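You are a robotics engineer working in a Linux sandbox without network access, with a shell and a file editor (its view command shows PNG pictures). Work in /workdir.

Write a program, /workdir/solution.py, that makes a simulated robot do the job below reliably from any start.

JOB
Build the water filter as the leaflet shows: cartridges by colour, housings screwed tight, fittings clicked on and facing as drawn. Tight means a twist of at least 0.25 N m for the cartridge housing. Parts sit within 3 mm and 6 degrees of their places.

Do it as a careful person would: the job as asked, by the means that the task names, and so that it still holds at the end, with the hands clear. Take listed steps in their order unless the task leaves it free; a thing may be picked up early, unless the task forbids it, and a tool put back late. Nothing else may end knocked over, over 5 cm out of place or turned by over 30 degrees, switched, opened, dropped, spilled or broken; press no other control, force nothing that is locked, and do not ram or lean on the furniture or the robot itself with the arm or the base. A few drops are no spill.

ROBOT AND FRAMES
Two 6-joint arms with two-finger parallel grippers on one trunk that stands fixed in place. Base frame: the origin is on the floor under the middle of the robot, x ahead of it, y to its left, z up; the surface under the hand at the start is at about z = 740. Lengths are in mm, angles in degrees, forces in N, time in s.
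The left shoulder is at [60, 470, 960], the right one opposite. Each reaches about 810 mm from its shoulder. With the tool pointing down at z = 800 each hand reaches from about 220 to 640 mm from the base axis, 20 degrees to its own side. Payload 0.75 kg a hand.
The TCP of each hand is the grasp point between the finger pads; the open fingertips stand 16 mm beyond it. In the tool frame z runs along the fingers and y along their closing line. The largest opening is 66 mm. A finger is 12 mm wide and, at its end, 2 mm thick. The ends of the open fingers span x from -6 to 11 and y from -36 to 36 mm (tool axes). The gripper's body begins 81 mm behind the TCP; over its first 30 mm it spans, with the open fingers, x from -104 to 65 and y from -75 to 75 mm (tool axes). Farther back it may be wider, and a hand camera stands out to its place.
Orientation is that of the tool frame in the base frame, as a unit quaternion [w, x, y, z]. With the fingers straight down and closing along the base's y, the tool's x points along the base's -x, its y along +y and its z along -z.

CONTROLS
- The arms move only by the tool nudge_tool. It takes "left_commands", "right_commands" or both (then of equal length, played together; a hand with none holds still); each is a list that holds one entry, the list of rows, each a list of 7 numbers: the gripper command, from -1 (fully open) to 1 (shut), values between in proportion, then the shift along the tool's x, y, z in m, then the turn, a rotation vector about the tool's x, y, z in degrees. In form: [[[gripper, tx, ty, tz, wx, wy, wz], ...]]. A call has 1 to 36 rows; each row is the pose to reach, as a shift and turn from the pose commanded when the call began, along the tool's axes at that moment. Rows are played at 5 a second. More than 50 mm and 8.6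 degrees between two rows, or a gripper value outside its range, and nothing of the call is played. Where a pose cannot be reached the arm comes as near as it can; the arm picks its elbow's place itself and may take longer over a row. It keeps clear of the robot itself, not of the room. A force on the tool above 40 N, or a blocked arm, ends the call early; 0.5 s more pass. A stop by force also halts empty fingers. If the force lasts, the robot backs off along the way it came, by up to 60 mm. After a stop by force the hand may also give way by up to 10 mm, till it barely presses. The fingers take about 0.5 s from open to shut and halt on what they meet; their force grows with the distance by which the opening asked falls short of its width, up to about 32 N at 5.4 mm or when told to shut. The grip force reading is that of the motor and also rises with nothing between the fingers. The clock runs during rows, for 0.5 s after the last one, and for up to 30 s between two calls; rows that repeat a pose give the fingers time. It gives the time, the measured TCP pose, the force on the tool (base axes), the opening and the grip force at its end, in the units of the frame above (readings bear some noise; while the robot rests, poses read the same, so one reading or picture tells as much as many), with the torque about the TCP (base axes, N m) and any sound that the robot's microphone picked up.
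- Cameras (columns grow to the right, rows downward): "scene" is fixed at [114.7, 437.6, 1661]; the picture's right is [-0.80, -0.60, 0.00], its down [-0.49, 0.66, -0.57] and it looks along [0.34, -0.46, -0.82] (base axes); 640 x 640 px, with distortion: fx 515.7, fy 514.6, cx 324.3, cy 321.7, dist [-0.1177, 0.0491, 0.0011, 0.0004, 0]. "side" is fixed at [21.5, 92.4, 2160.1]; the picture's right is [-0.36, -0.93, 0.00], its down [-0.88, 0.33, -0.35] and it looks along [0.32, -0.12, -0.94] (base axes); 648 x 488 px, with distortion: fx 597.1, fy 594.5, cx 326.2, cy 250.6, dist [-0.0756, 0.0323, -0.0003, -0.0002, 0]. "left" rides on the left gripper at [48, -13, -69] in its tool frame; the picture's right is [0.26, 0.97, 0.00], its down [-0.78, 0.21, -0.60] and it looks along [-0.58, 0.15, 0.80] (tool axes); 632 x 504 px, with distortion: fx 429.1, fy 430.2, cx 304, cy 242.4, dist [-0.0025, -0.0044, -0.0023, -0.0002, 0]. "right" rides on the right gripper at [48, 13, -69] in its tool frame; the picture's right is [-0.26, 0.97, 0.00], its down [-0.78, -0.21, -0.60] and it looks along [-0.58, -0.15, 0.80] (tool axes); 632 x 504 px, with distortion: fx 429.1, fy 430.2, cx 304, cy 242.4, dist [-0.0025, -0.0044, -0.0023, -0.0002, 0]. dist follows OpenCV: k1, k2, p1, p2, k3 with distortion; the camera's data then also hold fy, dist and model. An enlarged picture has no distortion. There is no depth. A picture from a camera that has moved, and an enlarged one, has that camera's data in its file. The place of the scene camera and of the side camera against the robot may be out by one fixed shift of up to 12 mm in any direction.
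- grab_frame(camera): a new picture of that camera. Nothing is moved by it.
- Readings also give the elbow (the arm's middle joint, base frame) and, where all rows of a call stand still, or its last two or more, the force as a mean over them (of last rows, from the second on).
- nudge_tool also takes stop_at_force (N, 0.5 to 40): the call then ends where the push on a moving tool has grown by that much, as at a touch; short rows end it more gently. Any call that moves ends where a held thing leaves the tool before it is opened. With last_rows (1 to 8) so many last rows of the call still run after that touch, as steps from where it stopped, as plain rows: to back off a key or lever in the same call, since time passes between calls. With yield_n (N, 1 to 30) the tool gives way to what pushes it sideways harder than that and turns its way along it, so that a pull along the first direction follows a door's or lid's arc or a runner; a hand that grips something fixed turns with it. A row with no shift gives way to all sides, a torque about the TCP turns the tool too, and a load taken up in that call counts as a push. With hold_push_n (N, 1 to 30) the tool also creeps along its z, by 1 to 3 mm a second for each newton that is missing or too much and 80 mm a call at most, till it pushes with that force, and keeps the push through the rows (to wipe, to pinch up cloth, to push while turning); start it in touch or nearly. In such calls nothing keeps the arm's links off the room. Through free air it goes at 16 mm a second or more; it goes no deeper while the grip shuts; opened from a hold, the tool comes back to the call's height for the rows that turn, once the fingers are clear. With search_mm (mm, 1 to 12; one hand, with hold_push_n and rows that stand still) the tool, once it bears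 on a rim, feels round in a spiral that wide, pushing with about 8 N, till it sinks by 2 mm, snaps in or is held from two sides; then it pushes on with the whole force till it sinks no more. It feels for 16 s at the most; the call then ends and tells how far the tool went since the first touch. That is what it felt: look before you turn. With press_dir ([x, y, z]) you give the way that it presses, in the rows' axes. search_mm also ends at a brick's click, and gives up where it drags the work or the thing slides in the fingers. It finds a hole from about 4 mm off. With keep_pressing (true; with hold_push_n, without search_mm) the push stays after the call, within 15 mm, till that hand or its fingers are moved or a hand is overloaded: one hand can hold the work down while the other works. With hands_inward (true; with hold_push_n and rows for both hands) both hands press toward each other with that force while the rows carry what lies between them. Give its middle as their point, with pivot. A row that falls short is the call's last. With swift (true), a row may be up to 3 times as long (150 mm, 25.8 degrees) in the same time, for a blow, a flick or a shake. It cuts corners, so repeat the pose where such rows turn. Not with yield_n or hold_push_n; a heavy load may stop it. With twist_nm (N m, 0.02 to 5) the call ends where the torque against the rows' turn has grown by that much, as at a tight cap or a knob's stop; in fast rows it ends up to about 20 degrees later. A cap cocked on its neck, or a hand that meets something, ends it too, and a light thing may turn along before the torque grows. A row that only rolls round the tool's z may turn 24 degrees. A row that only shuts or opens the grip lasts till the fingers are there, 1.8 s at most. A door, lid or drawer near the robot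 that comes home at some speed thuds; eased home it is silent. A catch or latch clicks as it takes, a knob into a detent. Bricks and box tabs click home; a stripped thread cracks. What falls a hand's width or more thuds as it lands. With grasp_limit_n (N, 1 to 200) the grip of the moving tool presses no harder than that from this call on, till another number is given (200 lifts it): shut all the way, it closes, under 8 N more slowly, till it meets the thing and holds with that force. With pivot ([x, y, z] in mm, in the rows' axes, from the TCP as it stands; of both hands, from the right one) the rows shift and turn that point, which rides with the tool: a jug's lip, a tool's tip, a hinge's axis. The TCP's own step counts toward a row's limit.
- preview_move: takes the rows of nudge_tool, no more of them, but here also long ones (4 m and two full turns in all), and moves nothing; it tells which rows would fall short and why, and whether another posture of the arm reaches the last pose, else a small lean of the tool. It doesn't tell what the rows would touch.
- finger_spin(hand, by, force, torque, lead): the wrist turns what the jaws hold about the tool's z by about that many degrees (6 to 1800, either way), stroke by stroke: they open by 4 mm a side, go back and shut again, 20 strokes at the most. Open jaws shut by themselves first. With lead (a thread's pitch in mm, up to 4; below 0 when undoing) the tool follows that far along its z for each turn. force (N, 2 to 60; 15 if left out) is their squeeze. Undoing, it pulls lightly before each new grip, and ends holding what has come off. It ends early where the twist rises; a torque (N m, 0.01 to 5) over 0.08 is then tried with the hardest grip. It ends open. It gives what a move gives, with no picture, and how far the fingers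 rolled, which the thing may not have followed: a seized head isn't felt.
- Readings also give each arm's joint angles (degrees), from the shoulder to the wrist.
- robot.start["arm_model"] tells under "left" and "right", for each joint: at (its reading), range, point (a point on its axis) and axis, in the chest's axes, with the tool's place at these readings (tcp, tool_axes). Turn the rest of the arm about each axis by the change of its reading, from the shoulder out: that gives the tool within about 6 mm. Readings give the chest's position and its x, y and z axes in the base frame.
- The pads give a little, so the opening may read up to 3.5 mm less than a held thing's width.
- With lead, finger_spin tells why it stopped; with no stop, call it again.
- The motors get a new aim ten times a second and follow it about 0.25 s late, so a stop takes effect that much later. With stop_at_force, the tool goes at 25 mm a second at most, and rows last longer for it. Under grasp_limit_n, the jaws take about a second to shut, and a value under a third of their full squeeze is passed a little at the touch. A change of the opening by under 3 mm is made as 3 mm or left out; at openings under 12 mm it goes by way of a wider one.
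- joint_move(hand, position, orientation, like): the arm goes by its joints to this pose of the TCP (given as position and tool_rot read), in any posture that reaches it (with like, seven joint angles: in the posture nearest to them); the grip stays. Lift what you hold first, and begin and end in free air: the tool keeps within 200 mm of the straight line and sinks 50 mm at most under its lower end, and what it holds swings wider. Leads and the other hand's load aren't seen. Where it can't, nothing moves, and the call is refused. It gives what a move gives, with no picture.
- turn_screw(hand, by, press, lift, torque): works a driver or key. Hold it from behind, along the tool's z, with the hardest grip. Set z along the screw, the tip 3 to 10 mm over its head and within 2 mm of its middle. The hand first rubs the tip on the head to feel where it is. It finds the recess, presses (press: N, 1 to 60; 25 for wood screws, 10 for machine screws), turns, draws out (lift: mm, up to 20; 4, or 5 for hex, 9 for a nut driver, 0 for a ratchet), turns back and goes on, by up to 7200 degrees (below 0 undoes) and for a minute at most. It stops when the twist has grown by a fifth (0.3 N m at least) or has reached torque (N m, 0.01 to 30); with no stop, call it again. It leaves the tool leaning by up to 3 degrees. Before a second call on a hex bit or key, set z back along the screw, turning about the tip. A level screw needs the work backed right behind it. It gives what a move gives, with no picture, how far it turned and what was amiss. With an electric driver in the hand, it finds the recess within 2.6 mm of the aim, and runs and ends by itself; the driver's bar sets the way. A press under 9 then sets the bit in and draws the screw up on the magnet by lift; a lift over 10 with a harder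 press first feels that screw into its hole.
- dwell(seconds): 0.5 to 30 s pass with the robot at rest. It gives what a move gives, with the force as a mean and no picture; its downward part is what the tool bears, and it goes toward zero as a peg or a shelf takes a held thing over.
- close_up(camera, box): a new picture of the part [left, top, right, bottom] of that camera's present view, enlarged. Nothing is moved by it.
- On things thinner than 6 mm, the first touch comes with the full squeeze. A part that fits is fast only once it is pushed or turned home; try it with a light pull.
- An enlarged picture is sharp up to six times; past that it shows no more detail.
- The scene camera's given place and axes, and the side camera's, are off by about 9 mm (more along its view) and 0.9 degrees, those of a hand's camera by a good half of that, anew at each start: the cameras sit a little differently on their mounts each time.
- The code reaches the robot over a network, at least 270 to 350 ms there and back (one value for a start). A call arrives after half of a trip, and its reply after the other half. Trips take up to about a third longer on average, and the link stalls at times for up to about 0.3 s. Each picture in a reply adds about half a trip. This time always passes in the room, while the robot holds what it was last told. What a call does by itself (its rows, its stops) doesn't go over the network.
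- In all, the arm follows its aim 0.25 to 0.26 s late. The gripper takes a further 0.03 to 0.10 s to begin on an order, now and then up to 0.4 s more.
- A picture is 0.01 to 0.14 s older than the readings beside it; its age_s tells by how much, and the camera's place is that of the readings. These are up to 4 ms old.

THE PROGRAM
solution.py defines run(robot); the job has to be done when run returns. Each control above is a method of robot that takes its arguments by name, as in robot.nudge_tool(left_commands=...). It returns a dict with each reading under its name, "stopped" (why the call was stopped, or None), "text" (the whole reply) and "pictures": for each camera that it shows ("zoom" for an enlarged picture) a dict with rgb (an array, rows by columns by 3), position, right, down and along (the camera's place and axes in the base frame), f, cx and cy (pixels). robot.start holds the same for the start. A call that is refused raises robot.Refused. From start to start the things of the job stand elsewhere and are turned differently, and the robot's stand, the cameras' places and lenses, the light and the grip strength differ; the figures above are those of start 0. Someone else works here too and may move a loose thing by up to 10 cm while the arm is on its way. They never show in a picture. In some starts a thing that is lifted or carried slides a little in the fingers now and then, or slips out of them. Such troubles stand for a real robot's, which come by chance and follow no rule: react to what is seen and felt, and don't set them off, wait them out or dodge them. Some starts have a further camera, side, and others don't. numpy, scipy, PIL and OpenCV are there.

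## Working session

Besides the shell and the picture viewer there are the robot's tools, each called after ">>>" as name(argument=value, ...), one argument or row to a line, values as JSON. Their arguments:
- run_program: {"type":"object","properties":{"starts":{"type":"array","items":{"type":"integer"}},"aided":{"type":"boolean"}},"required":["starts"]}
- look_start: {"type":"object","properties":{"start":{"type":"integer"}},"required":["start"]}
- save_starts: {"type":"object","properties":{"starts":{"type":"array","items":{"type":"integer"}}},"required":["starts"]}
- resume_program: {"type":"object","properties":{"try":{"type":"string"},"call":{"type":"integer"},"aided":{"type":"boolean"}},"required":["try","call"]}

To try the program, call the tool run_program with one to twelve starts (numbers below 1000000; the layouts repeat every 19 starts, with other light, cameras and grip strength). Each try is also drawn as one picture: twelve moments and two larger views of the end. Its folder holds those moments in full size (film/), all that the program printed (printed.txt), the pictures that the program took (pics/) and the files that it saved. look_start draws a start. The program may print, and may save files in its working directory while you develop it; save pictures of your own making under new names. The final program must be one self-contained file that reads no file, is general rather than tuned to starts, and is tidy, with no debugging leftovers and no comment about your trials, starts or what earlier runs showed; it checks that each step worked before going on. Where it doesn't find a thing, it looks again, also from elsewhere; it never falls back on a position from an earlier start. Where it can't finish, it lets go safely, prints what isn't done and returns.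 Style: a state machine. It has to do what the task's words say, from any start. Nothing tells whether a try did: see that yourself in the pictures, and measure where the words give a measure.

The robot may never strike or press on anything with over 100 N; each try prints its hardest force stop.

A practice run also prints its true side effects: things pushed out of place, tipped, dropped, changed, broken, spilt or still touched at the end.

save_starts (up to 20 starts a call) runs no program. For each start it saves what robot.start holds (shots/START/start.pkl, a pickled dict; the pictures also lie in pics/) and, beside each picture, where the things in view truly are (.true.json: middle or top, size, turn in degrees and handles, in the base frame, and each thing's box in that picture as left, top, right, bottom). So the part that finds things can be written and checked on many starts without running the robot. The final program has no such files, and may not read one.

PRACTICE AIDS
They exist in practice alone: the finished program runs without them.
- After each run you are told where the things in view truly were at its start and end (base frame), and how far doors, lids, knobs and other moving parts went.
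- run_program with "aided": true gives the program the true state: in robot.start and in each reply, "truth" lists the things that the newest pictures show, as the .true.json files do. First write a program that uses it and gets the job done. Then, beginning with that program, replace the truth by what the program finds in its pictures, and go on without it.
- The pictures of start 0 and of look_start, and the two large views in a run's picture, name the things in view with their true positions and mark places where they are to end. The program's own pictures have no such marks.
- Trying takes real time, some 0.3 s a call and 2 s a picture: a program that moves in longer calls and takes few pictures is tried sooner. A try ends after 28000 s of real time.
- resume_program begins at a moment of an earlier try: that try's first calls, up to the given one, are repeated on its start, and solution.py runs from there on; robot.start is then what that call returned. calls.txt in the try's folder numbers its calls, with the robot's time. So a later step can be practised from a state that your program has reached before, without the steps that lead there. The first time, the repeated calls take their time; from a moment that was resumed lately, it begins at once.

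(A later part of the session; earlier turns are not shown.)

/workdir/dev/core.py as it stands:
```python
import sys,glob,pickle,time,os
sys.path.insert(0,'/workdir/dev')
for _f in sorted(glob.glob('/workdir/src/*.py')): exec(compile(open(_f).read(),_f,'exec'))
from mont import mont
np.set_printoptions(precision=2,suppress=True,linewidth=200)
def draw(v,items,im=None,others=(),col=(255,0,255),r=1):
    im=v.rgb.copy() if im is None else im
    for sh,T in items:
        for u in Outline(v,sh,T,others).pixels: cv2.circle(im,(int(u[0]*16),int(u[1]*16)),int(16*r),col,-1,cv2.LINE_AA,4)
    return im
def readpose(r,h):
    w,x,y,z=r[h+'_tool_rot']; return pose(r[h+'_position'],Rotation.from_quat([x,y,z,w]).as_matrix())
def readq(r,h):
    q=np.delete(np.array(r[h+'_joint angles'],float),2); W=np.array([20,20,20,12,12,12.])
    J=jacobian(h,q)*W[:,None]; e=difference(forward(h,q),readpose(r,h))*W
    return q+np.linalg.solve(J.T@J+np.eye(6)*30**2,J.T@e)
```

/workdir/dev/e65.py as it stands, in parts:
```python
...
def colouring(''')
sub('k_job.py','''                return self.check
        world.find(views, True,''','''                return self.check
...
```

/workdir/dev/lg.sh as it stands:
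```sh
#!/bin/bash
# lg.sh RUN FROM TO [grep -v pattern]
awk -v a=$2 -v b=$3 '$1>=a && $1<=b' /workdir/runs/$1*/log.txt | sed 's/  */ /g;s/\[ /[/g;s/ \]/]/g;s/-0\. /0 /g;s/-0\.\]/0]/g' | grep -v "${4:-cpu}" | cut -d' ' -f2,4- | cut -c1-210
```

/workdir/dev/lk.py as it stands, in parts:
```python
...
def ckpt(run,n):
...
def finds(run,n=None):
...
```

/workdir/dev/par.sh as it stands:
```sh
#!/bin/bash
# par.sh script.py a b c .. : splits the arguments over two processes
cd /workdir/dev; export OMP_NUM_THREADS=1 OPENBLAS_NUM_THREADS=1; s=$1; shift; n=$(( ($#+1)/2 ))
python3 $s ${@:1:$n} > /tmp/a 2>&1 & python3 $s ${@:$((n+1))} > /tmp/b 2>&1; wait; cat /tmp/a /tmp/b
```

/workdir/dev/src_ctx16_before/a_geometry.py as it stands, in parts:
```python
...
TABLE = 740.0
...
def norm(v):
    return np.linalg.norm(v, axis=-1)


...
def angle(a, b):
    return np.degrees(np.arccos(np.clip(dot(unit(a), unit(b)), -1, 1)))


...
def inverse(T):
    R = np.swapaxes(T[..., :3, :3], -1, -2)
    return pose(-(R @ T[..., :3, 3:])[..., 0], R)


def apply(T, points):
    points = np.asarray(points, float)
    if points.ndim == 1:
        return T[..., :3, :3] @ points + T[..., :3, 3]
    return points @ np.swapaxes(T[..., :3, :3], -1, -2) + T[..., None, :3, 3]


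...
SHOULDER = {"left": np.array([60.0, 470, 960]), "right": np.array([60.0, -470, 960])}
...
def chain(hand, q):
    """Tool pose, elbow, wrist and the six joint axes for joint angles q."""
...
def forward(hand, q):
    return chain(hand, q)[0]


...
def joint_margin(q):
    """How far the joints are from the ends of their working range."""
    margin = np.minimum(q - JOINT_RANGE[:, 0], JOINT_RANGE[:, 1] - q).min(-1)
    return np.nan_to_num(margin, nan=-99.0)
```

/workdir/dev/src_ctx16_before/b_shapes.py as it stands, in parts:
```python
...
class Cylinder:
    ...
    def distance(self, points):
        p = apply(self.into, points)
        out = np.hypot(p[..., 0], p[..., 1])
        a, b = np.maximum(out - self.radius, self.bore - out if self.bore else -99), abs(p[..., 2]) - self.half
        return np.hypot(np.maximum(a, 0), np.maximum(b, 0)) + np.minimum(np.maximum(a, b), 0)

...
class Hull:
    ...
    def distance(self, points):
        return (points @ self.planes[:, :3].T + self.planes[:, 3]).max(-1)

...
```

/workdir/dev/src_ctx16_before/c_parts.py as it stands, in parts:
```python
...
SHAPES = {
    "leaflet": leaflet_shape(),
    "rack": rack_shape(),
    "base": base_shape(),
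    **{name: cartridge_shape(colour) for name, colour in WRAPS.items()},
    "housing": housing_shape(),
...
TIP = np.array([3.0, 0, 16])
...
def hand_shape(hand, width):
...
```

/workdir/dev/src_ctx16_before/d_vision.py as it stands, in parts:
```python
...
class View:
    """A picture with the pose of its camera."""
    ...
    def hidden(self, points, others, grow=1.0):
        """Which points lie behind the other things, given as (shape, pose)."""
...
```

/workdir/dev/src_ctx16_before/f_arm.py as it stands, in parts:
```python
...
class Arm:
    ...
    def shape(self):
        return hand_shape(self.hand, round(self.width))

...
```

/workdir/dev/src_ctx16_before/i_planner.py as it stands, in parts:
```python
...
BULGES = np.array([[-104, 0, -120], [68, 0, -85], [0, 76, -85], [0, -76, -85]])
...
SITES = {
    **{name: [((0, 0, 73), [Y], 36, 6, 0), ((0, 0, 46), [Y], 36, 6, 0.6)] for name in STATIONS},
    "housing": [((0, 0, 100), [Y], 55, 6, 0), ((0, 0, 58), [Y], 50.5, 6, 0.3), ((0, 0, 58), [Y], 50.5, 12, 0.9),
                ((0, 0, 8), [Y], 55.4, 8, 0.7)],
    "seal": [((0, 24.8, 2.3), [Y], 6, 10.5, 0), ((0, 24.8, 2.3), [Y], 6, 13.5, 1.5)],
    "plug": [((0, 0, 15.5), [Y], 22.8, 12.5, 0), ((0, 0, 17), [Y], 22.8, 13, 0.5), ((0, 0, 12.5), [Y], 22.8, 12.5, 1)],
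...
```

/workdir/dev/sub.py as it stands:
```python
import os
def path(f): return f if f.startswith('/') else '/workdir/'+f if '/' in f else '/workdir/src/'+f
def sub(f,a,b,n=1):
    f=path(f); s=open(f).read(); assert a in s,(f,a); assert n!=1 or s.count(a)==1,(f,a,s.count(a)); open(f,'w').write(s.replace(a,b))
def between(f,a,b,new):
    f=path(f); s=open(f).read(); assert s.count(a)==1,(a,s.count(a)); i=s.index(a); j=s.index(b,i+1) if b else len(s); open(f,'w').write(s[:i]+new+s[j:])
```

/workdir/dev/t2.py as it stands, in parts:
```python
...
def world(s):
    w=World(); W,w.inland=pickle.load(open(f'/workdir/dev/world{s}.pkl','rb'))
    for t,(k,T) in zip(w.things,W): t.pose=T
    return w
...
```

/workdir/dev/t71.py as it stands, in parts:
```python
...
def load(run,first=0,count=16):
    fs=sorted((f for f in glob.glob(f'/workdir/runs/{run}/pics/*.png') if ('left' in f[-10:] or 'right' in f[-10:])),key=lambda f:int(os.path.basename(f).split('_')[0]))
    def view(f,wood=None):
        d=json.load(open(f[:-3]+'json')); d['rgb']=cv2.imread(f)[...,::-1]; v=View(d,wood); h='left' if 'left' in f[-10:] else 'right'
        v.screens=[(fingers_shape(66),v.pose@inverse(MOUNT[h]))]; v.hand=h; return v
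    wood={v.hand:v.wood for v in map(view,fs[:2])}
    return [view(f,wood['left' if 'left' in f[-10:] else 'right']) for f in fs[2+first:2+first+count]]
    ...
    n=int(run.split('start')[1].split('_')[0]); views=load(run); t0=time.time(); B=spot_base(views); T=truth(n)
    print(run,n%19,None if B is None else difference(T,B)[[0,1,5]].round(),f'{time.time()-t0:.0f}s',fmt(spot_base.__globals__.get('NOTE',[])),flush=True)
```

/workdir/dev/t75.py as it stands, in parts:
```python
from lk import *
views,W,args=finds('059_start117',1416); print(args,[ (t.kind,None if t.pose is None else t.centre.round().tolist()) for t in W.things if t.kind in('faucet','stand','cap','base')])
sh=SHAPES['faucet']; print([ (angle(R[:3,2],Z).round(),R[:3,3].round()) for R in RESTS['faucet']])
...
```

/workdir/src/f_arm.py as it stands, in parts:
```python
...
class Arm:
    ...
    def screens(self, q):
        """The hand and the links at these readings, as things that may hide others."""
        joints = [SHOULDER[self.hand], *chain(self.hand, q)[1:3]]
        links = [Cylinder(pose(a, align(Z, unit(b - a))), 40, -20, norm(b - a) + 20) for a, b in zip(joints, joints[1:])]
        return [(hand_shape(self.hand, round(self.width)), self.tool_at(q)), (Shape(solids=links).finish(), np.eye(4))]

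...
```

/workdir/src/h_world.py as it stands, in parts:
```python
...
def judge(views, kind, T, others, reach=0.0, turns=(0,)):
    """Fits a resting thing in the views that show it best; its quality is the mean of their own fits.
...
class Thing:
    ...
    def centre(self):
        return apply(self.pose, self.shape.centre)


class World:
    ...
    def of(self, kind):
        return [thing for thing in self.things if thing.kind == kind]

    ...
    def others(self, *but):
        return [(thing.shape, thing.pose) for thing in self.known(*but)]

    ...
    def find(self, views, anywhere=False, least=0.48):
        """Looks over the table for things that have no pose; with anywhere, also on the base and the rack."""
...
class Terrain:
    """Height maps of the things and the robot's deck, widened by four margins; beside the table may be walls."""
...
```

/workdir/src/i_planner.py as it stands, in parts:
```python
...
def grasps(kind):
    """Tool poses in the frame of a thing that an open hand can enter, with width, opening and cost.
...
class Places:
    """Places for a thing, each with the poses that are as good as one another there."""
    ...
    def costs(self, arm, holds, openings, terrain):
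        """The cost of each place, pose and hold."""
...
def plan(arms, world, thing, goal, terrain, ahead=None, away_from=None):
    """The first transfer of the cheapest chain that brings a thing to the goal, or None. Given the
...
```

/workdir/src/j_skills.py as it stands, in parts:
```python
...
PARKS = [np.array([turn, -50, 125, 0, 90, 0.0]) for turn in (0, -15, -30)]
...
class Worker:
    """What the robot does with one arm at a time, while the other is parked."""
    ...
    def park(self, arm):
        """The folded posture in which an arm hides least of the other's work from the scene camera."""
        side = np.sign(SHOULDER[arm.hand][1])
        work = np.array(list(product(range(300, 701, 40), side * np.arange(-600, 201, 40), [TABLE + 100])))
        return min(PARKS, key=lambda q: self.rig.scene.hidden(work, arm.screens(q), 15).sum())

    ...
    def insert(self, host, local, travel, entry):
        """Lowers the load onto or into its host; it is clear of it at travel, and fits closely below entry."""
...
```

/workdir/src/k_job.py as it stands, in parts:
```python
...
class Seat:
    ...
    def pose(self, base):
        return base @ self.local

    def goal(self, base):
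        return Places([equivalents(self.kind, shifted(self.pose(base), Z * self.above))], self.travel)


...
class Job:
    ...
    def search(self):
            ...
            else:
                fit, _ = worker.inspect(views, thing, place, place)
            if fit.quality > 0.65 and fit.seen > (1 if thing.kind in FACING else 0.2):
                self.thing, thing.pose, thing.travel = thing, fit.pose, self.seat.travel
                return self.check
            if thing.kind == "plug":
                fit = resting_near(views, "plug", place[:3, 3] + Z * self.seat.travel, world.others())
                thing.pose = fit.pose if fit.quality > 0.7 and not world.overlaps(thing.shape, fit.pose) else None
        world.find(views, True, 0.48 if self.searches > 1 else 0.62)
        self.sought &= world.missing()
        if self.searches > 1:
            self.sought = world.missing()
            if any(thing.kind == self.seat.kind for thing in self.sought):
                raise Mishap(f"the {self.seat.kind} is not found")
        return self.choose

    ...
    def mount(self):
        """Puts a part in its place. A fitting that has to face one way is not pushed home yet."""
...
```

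View /workdir/v/a.png

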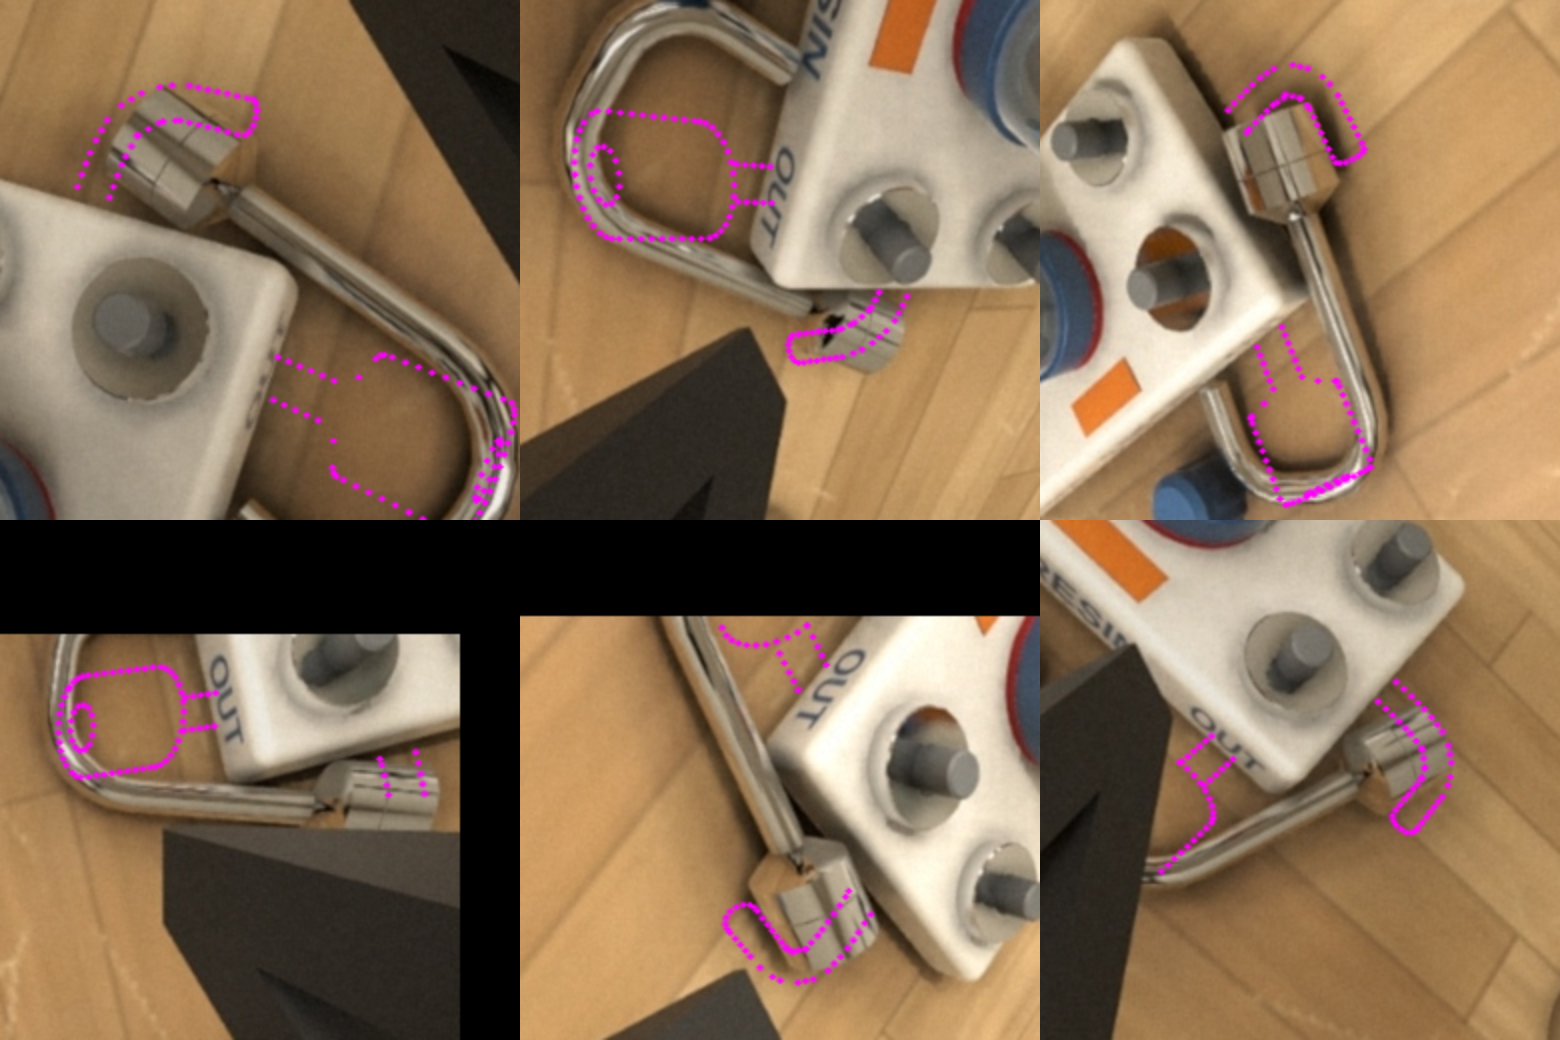

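```bash
cd /workdir/dev; cat > t76.py <<'E'
from lk import *
sh=SHAPES['faucet']
for n in map(int,sys.argv[1:]):
    views,W,args=finds('059_start117',n); t0=time.time(); W.find(views,False,0.4); t=W.of('faucet')[0]
    if t.pose is None: print(n,'none'); continue
    f=judge(views,'faucet',t.pose,W.others(t)); print(n,len(views),t.centre.round(),round(f.quality,2),round(f.seen,2),f'{time.time()-t0:.0f}s',SHAPES['base'].distance(apply(inverse(W.base.pose)@f.pose,sh.cloud)).min())
    if n==1416:
        arms,W2,seats=ckpt('059_start117',1294); t2=W2.of('faucet')[0]; t2.pose=t.pose; t2.travel=0; seat=[s for s in seats if s.kind=='faucet'][0]
        tr=plan(list(arms.values()),W2,t2,seat.goal(W2.base.pose),Terrain(W2,t2)); print(tr and (tr.cost,tr.places.host,tr.poses[0,:3,3],apply(tr.hold,TIP*.7)))
E
./par.sh t76.py 1416 1520 1623 1727
```

```text
1416 28 [ 489. -107.  751.] 0.77 3.52 11s 2.020380120784374
(np.float64(4.253441172706637), None, array([ 574.37, -100.61,  779.  ]), array([ 0.  , -1.14, 79.62]))
1520 44 [ 490. -105.  752.] 0.77 3.84 17s -0.0612141966769002
1623 44 [ 489. -107.  753.] 0.81 3.92 17s 0.8360451185957345
1727 44 [ 489. -108.  755.] 0.82 3.96 17s -0.1084063009526588
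```

```bash
cd /workdir; python3 - <<'E'
import sys; sys.path.insert(0,'dev')
from sub import sub
sub('k_job.py','''        world.find(views, True, 0.48 if self.searches > 1 else 0.62)
''','''        world.find(views, False, 0.72)
        world.find(views, True, 0.48 if self.searches > 1 else 0.62)
''')
E
grep -h ACCEPT runs/059*/log.txt | sed 's/\[.*\]//' | awk '{print $4,$6,$8}' | sort | uniq -c | awk '{printf "%s %s z%s t%s | ",$1,$2,$3,$4}'; echo; dev/lg.sh 059_start120 150 172 | cut -c1-130; echo; n=$(grep -m1 MISHAP runs/059_start121/log.txt | awk '{print $1}'); dev/lg.sh 059_start121 $((n-14)) $((n+32)) | cut -c1-130
```

```text
5 cap z t | 8 carbon z827.0 t0 | 12 collar z774.0 t0 | 6 elbow z t | 5 faucet z t | 6 gauge z t | 21 housing z831.0 t0 | 21 plug z870.0 t0 | 8 resin z827.0 t0 | 24 seal z772.0 t0 | 8 sediment z827.0 t0 | 6 strainer z783.0 t0 | 
151 jaws 14 -> 14.0 [0.3 0.5 0.2]
153 observe seal q0.88 s0.80 n1 [0.7 -1.7 0.7 -0.1 0 0.]
153 TRANSFER seal right from [369. -66. 743.] tilt 0 at 5 lean 0 w 6 -> SEAT [479. -182. 789.] tilt 0 lean 0 cost 3.1
155 jaws 14 -> 14.0 [-0.2 -0.9 0.]
157 observe seal q0.85 s0.79 n1 [0.6 0.2 0.5 0. 0.1 -0.1]
160 jaws 0 -> 0.0 [0.8 0.7 0.4]
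161 jaws 14 -> 14.0 [0 0 -0.1]
162 MISHAP pick the fingers missed the seal
162 RECOVER
164 jaws 26.0 -> 25.9 [-0.2 0.5 0.8]
167 jaws 66.0 -> 66.1 [-0.4 0.2 -0.1]
171 locate q0.85 s1.26 [1.2 -0.3 -0.1 0. 0 0.] 
171 SEARCH

72 scene True q0.94 s1.00 [-0.3 6.6 -4.5 -0.7 0 0.8]
72 found [('base', [493.0, -195.0, 770.0]), ('leaflet', [807.0, -111.0, 873.0]), ('rack', [510.0, 178.0, 751.0]), ('seal', [526.0,
72 left [-0.1 0.1 -0.2 -0.9 0.6 -2.4 -3.1 1.9 -2. -0.2 0.2 0.1 -0.2 1.4 -1.4 0. -0.1 0.]
72 right [-1.4 0.1 -0.4 5.4 -0.9 0 -2.6 -1.3 4.4 0.3 -0.3 0. 0.2 -1.4 0.6 0.4 0.2 0]
72 TRANSFER seal left from [533. 181. 767.] tilt 0 at 1 lean 40 w 6 -> SEAT [493. -111. 789.] tilt 0 lean 40 cost 5.2
73 jaws 14 -> 13.9 [-0.6 -0.5 -2.1]
75 observe seal q0.89 s0.80 n1 [0.4 0.2 -0.2 0.1 0 0]
80 jaws 0 -> 6.3 [0.3 -0.3 -0.4]
82 load seal q0.40/0.93 s0.55 [0.1 3. 4.8 -3.3 7.5 -1.8] w 6.3
82 MISHAP carry the seal sits badly in the fingers
82 RECOVER
85 load seal q0.96 s0.55 [0.1 0.1 -0.1 0 0.2 0] w 6.3
86 bring [0. 0. 6.] miss [-1.2 -0.4 -0.9 0. 0.2 0.1] n 1
87 lower -3.0 F0.0 [0.1 -0.3 -2.2 -0.1 0.1 -0.2] F [-4.6 2.1 5.] w 6.3
89 jaws 14 -> 14.3 [1.5 0.1 0.5]
91 observe seal q0.88 s0.80 n1 [0. -1.7 0.2 0 0 0.]
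91 TRANSFER seal left from [526. 248. 766.] tilt 0 at 1 lean 40 w 6 -> SEAT [493. -111. 789.] tilt 0 lean 40 cost 5.2
92 jaws 14 -> 14.3 [0 1. 0.9]
94 observe seal q0.89 s0.79 n1 [-3.4 0.6 0.5 0 0. 0.]
97 jaws 0 -> 6.2 [1.8 -1. 0.5]
99 load seal q0.84 s0.55 [0. -0.2 1.5 0.3 1. 0.] w 6.2
102 load seal q0.83 s0.55 [0. 0. 0 0 -0.1 0] w 6.2
102 host base q0.94 s0.19 n1 [0.3 0.4 0.8 0 0. 0.]
102 rel [-0.8 -0.6 23.2 -0.1 -0.2 -0.3]
104 bring [0. 0. 16.] miss [-0.3 0.6 -0.8 0. 0.1 0.1] n 2
105 load seal q0.90 s0.55 [0. 0.3 0.3 -0.2 0. 0] w 6.2
105 host base q0.95 s0.17 n1 [0.3 0.3 0.7 0 0. 0.]
105 rel [-0.3 1. 15.6 -0.2 0.1 0.1]
108 poised [0.9 0.3 2.3 0.3 0. 0.1] 7 [-7.1 9.5 2.7]
109 jaws 14 -> 14.1 [0.5 -0.5 0.4]
111 host base q0.95 s0.30 n1 [0.4 -0.1 0.1 0.1 0. 0]
111 check seal False q1.00 s0.47 [0.3 0.1 8.2 -10.6 15. -1.9]
111 PRESS
114 jaws 48 -> 48.0 [-0.2 0.5 0]
```

```bash
cd /workdir/dev; cat > t77.py <<'E'
from lk import *
from types import SimpleNamespace as NS
import json
if '054_start95' in sys.argv: print({k:(len(grasps(k)[0]),int((grasps(k)[3]>=2).sum())) for k in SITES})
for run in sys.argv[1:]:
    cs=sorted(int(f[-8:-4]) for f in glob.glob(f'/workdir/runs/{run}*/c*.pkl'))
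    for c in cs[::-1]:
        arms,W,seats=ckpt(run,c); t=W.of('faucet')[0]
        if not t.seat and t.pose is not None and t.pose[2,2]<.9: break
    seat=[s for s in seats if s.kind=='faucet'][0]; out=[]; goal=seat.goal(W.base.pose)
    for k in range(4):
        tr=plan(list(arms.values()),W,t,goal,Terrain(W,t))
        if not tr: out.append('NONE'); break
        cost=Places([tr.poses],tr.places.travel).costs(tr.arm,tr.hold[None],np.array([tr.opening]),Terrain(W,t,tr.places.host))[0,:,0]; T=tr.poses[cost.argmin()]
        out.append(f"{tr.arm.hand[0]} {'SEAT' if tr.places is goal else 'stand' if tr.places.host else 'table'} {tr.cost:.1f} at {apply(tr.hold,TIP*.7)[2]:.0f} lean {angle((T@tr.hold)[:3,2],-Z):.0f} lens {t.shape.distance(apply(tr.hold,tr.arm.mount[:3,3])[None])[0]:.0f}")
        if tr.places is goal: break
        t.pose,t.travel=T,tr.places.travel
    n=int(run.split('start')[1])%19; d=json.load(open(f'/workdir/runs/{run}/pics/000_scene.json')); d['rgb']=np.zeros((64,64,3))+100; w=Worker.__new__(Worker); w.rig=NS(scene=View(d))
    print(n,out,[w.park(a)[0] for a in arms.values()],flush=True)
E
./par.sh t77.py 054_start95 050_start58 050_start59 050_start60 050_start61 050_start62 053_start82 053_start83 053_start84 053_start85 053_start86 050_start68 053_start88 054_start89 054_start90 054_start91 056_start111 054_start93 054_start94 | sed 's/np.float64//g'
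```

```text
{'sediment': (288, 16), 'carbon': (288, 16), 'resin': (288, 16), 'housing': (502, 2), 'seal': (130, 0), 'plug': (432, 0), 'strainer': (432, 0), 'cap': (288, 0), 'collar': (288, 0), 'gauge': (1124, 0), 'elbow': (1016, 0), 'faucet': (1717, 117)}
0 ['r stand 10.0 at 39 lean 60 lens 43', 'r SEAT 0.5 at 52 lean 0 lens 52'] [(0.0), (0.0)]
1 ['r stand 10.0 at 17 lean 60 lens 76', 'r SEAT 0.5 at 52 lean 0 lens 51'] [(0.0), (0.0)]
2 ['r stand 10.5 at 40 lean 50 lens 35', 'r SEAT 1.4 at 80 lean 20 lens 55'] [(-30.0), (0.0)]
3 ['r stand 12.1 at 16 lean 50 lens 74', 'r SEAT 2.4 at 80 lean 40 lens 44'] [(0.0), (0.0)]
4 ['r stand 9.6 at 40 lean 50 lens 33', 'r SEAT 0.5 at 52 lean 0 lens 50'] [(0.0), (0.0)]
5 ['r SEAT 2.2 at 39 lean 60 lens 46'] [(-30.0), (0.0)]
6 ['r stand 9.5 at 39 lean 60 lens 46', 'r SEAT 0.5 at 52 lean 0 lens 51'] [(0.0), (0.0)]
7 ['r stand 10.0 at 40 lean 50 lens 34', 'r SEAT 0.5 at 52 lean 0 lens 51'] [(0.0), (0.0)]
8 ['r stand 10.1 at 39 lean 60 lens 46', 'r SEAT 1.0 at 52 lean 0 lens 50'] [(-30.0), (0.0)]
9 ['r stand 9.2 at 16 lean 50 lens 74', 'r SEAT 0.5 at 52 lean 0 lens 50'] [(0.0), (0.0)]
10 ['r stand 9.6 at 40 lean 50 lens 36', 'r SEAT 0.9 at 81 lean 0 lens 39'] [(0.0), (0.0)]
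11 ['r stand 9.8 at 40 lean 50 lens 34', 'r SEAT 0.7 at 52 lean 0 lens 51'] [(0.0), (0.0)]
12 ['r stand 9.9 at 40 lean 50 lens 34', 'r SEAT 0.5 at 52 lean 0 lens 50'] [(0.0), (0.0)]
13 ['r stand 11.8 at 40 lean 50 lens 36', 'r SEAT 2.7 at 80 lean 40 lens 44'] [(0.0), (0.0)]
14 ['r stand 10.3 at 40 lean 50 lens 35', 'r SEAT 1.2 at 81 lean 10 lens 61'] [(0.0), (0.0)]
15 ['r stand 9.6 at 39 lean 60 lens 46', 'r SEAT 0.5 at 52 lean 0 lens 51'] [(-15.0), (0.0)]
16 ['r stand 10.1 at 39 lean 60 lens 47', 'r SEAT 0.5 at 52 lean 0 lens 51'] [(0.0), (0.0)]
17 ['r stand 11.6 at 17 lean 60 lens 75', 'r SEAT 1.3 at 80 lean 20 lens 55'] [(0.0), (0.0)]
18 ['r stand 9.4 at 40 lean 50 lens 35', 'r SEAT 1.0 at 52 lean 0 lens 51'] [(0.0), (0.0)]
```

```bash
cd /workdir/dev; cat > t78.py <<'E'
from lk import *
from types import SimpleNamespace as NS
import json
arms,W,seats=ckpt('059_start117',1294)
for run in sorted(os.listdir('/workdir/runs')):
    if run<'050' or run[:3] in('057','058'): continue
    d=json.load(open(f'/workdir/runs/{run}/pics/000_scene.json')); d['rgb']=np.zeros((64,64,3))+100; w=Worker.__new__(Worker); w.rig=NS(scene=View(d)); r=[]
    for a in arms.values():
        side=np.sign(SHOULDER[a.hand][1]); work=np.array(list(product(range(300,701,40),side*np.arange(-600,201,40),[TABLE+100])))
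        r.append([int(w.rig.scene.hidden(work,a.screens(PARKS[0]+[t,0,0,0,0,0]),15).sum()) for t in (0,-15,-30,30)])
    if max(r[0][0],r[1][0])>5: print(run,np.round(d['position']),r)
E
python3 t78.py
```

```text
050_start59 [ 143.  838. 1397.] [[161, 170, 140, 92], [0, 0, 0, 0]]
050_start62 [ 104.  994. 1598.] [[73, 61, 46, 65], [0, 0, 0, 0]]
052_start78 [ 276.  864. 1403.] [[24, 29, 8, 4], [0, 0, 0, 0]]
053_start84 [ 138. 1106. 1661.] [[39, 32, 22, 38], [0, 0, 0, 0]]
053_start87 [ 231.  816. 1402.] [[71, 62, 37, 27], [0, 0, 0, 0]]
055_start104 [ 262.  714. 1382.] [[50, 41, 14, 18], [0, 0, 0, 0]]
056_start109 [ 136.  805. 1396.] [[179, 180, 141, 107], [0, 0, 0, 0]]
056_start110 [ 143.  634. 1489.] [[39, 18, 4, 52], [0, 0, 0, 0]]
059_start117 [  92.  856. 1448.] [[179, 173, 145, 126], [0, 0, 0, 0]]
```

```bash
cd /workdir/dev; cat > t78.py <<'E'
from lk import *
import json
arms,W,seats=ckpt('059_start117',1294); a=arms['left']
C=[PARKS[0],PARKS[2],PARKS[0]+[30,0,0,0,0,0],PARKS[0]+[60,0,0,0,0,0],np.array([0,-25,150,0,55,0.]),np.array([30,-25,150,0,55,0.]),np.array([0,-70,135,0,100,0.]),np.array([0,-50,150,0,80,0.])]
for c in C: T=forward('left',c); P=apply(T,hand_shape('left',66).cloud); print(c,[x.round() for x in chain('left',c)[1:3]],P.min(0).round(),P.max(0).round(),joint_margin(c),norm(apply(T,BULGES)-SHOULDER['left']).min().round())
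work=np.array(list(product(range(300,701,40),np.arange(-600,201,40),[TABLE+100])))
for run in '050_start59 050_start62 052_start78 053_start84 053_start87 055_start104 056_start109 056_start110 059_start117 056_start114 054_start91'.split():
    d=json.load(open(f'/workdir/runs/{run}/pics/000_scene.json')); d['rgb']=np.zeros((64,64,3))+100; v=View(d)
    H=[v.hidden(work,a.screens(c),5) for c in C]; print(run,[int(h.sum()) for h in H])
    if '117' in run:
        for i in range(11): print('  '.join(''.join('#' if x else '.' for x in h.reshape(11,-1)[i]) for h in H[:6]))
E
python3 t78.py
```

```text
[  0. -50. 125.   0.  90.   0.] [array([-131.,  470., 1199.]), array([ 159.,  470., 1276.])] [ 117.  394. 1066.] [ 286.  546. 1306.] 27.0 198.0
[-30. -50. 125.   0.  90.   0.] [array([-106.,  374., 1199.]), array([ 145.,  519., 1276.])] [ 102.  455. 1066.] [ 269.  614. 1306.] 27.0 198.0
[ 30. -50. 125.   0.  90.   0.] [array([-106.,  566., 1199.]), array([ 145.,  421., 1276.])] [ 102.  326. 1066.] [ 269.  485. 1306.] 27.0 198.0
[ 60. -50. 125.   0.  90.   0.] [array([ -36.,  636., 1199.]), array([ 109.,  385., 1276.])] [  45.  261. 1066.] [ 204.  428. 1306.] 27.0 198.0
[  0. -25. 150.   0.  55.   0.] [array([ -12.,  470., 1257.]), array([ 233.,  470., 1085.])] [165. 394. 869.] [ 337.  546. 1105.] 2.0 106.0
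[ 30. -25. 150.   0.  55.   0.] [array([  -3.,  506., 1257.]), array([ 210.,  383., 1085.])] [138. 305. 869.] [ 313.  461. 1105.] 2.0 106.0
[  0. -70. 135.   0. 100.   0.] [array([-201.,  470., 1119.]), array([  71.,  470., 1246.])] [  29.  394. 1035.] [ 198.  546. 1275.] 10.0 159.0
[  0. -50. 150.   0.  80.   0.] [array([-131.,  470., 1199.]), array([ 164.,  470., 1147.])] [ 96. 394. 931.] [ 268.  546. 1167.] 2.0 81.0
050_start59 [130, 95, 66, 7, 15, 21, 8, 10]
050_start62 [47, 27, 42, 2, 6, 11, 0, 4]
052_start78 [10, 0, 0, 0, 0, 4, 0, 0]
053_start84 [25, 16, 22, 0, 5, 10, 0, 2]
053_start87 [47, 18, 12, 0, 3, 8, 0, 3]
055_start104 [22, 2, 3, 0, 0, 6, 0, 0]
056_start109 [146, 98, 80, 9, 13, 18, 11, 9]
056_start110 [21, 0, 33, 0, 0, 4, 0, 0]
059_start117 [138, 113, 102, 22, 16, 20, 17, 13]
#####################  #####################  ####################.  #####.########.......  ...............######  .............########
#####################  #####################  ###################..  ###....#####.........  ................#####  ..............#######
#####################  #####################  #################....  .......#.............  ..................###  ...............#####.
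################.....  ###########..########  ################.....  .....................  ...................##  .....................
################.....  ####.........########  #########............  .....................  .....................  .....................
#.....#########......  .............########  ########.............  .....................  .....................  .....................
......#########......  .............######..  #######..............  .....................  .....................  .....................
.....##########......  .............####....  #####................  .....................  .....................  .....................
.....########........  .............#.......  #....................  .....................  .....................  .....................
....######...........  .....................  .....................  .....................  .....................  .....................
.....................  .....................  .....................  .....................  .....................  .....................
056_start114 [0, 0, 0, 0, 0, 0, 0, 0]
054_start91 [0, 0, 0, 0, 0, 1, 0, 0]
```

```bash
cd /workdir; wc -l src/*.py; grep -n "PARKS" -r src dev/h.py; cat dev/cfg.json
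```

```text
   187 src/a_geometry.py
   244 src/b_shapes.py
   161 src/c_parts.py
   183 src/d_vision.py
   179 src/e_search.py
   222 src/f_arm.py
   110 src/g_calibration.py
   244 src/h_world.py
   226 src/i_planner.py
   495 src/j_skills.py
   420 src/k_job.py
  2671 total
src/j_skills.py:5:PARKS = [np.array([turn, -50, 125, 0, 90, 0.0]) for turn in (0, -15, -30)]
src/j_skills.py:63:        return min(PARKS, key=lambda q: self.rig.scene.hidden(work, arm.screens(q), 15).sum())
src/k_job.py:416:        self.worker.travel(PARKS[0])
dev/h.py:221:    if ims: cv2.imwrite('audit.jpg',np.vstack([np.hstack(ims[k:k+4]) for k in range(0,len(ims)-3,4)])[...,::-1]); w.travel(PARKS[0])
{"mishaps":12}
```

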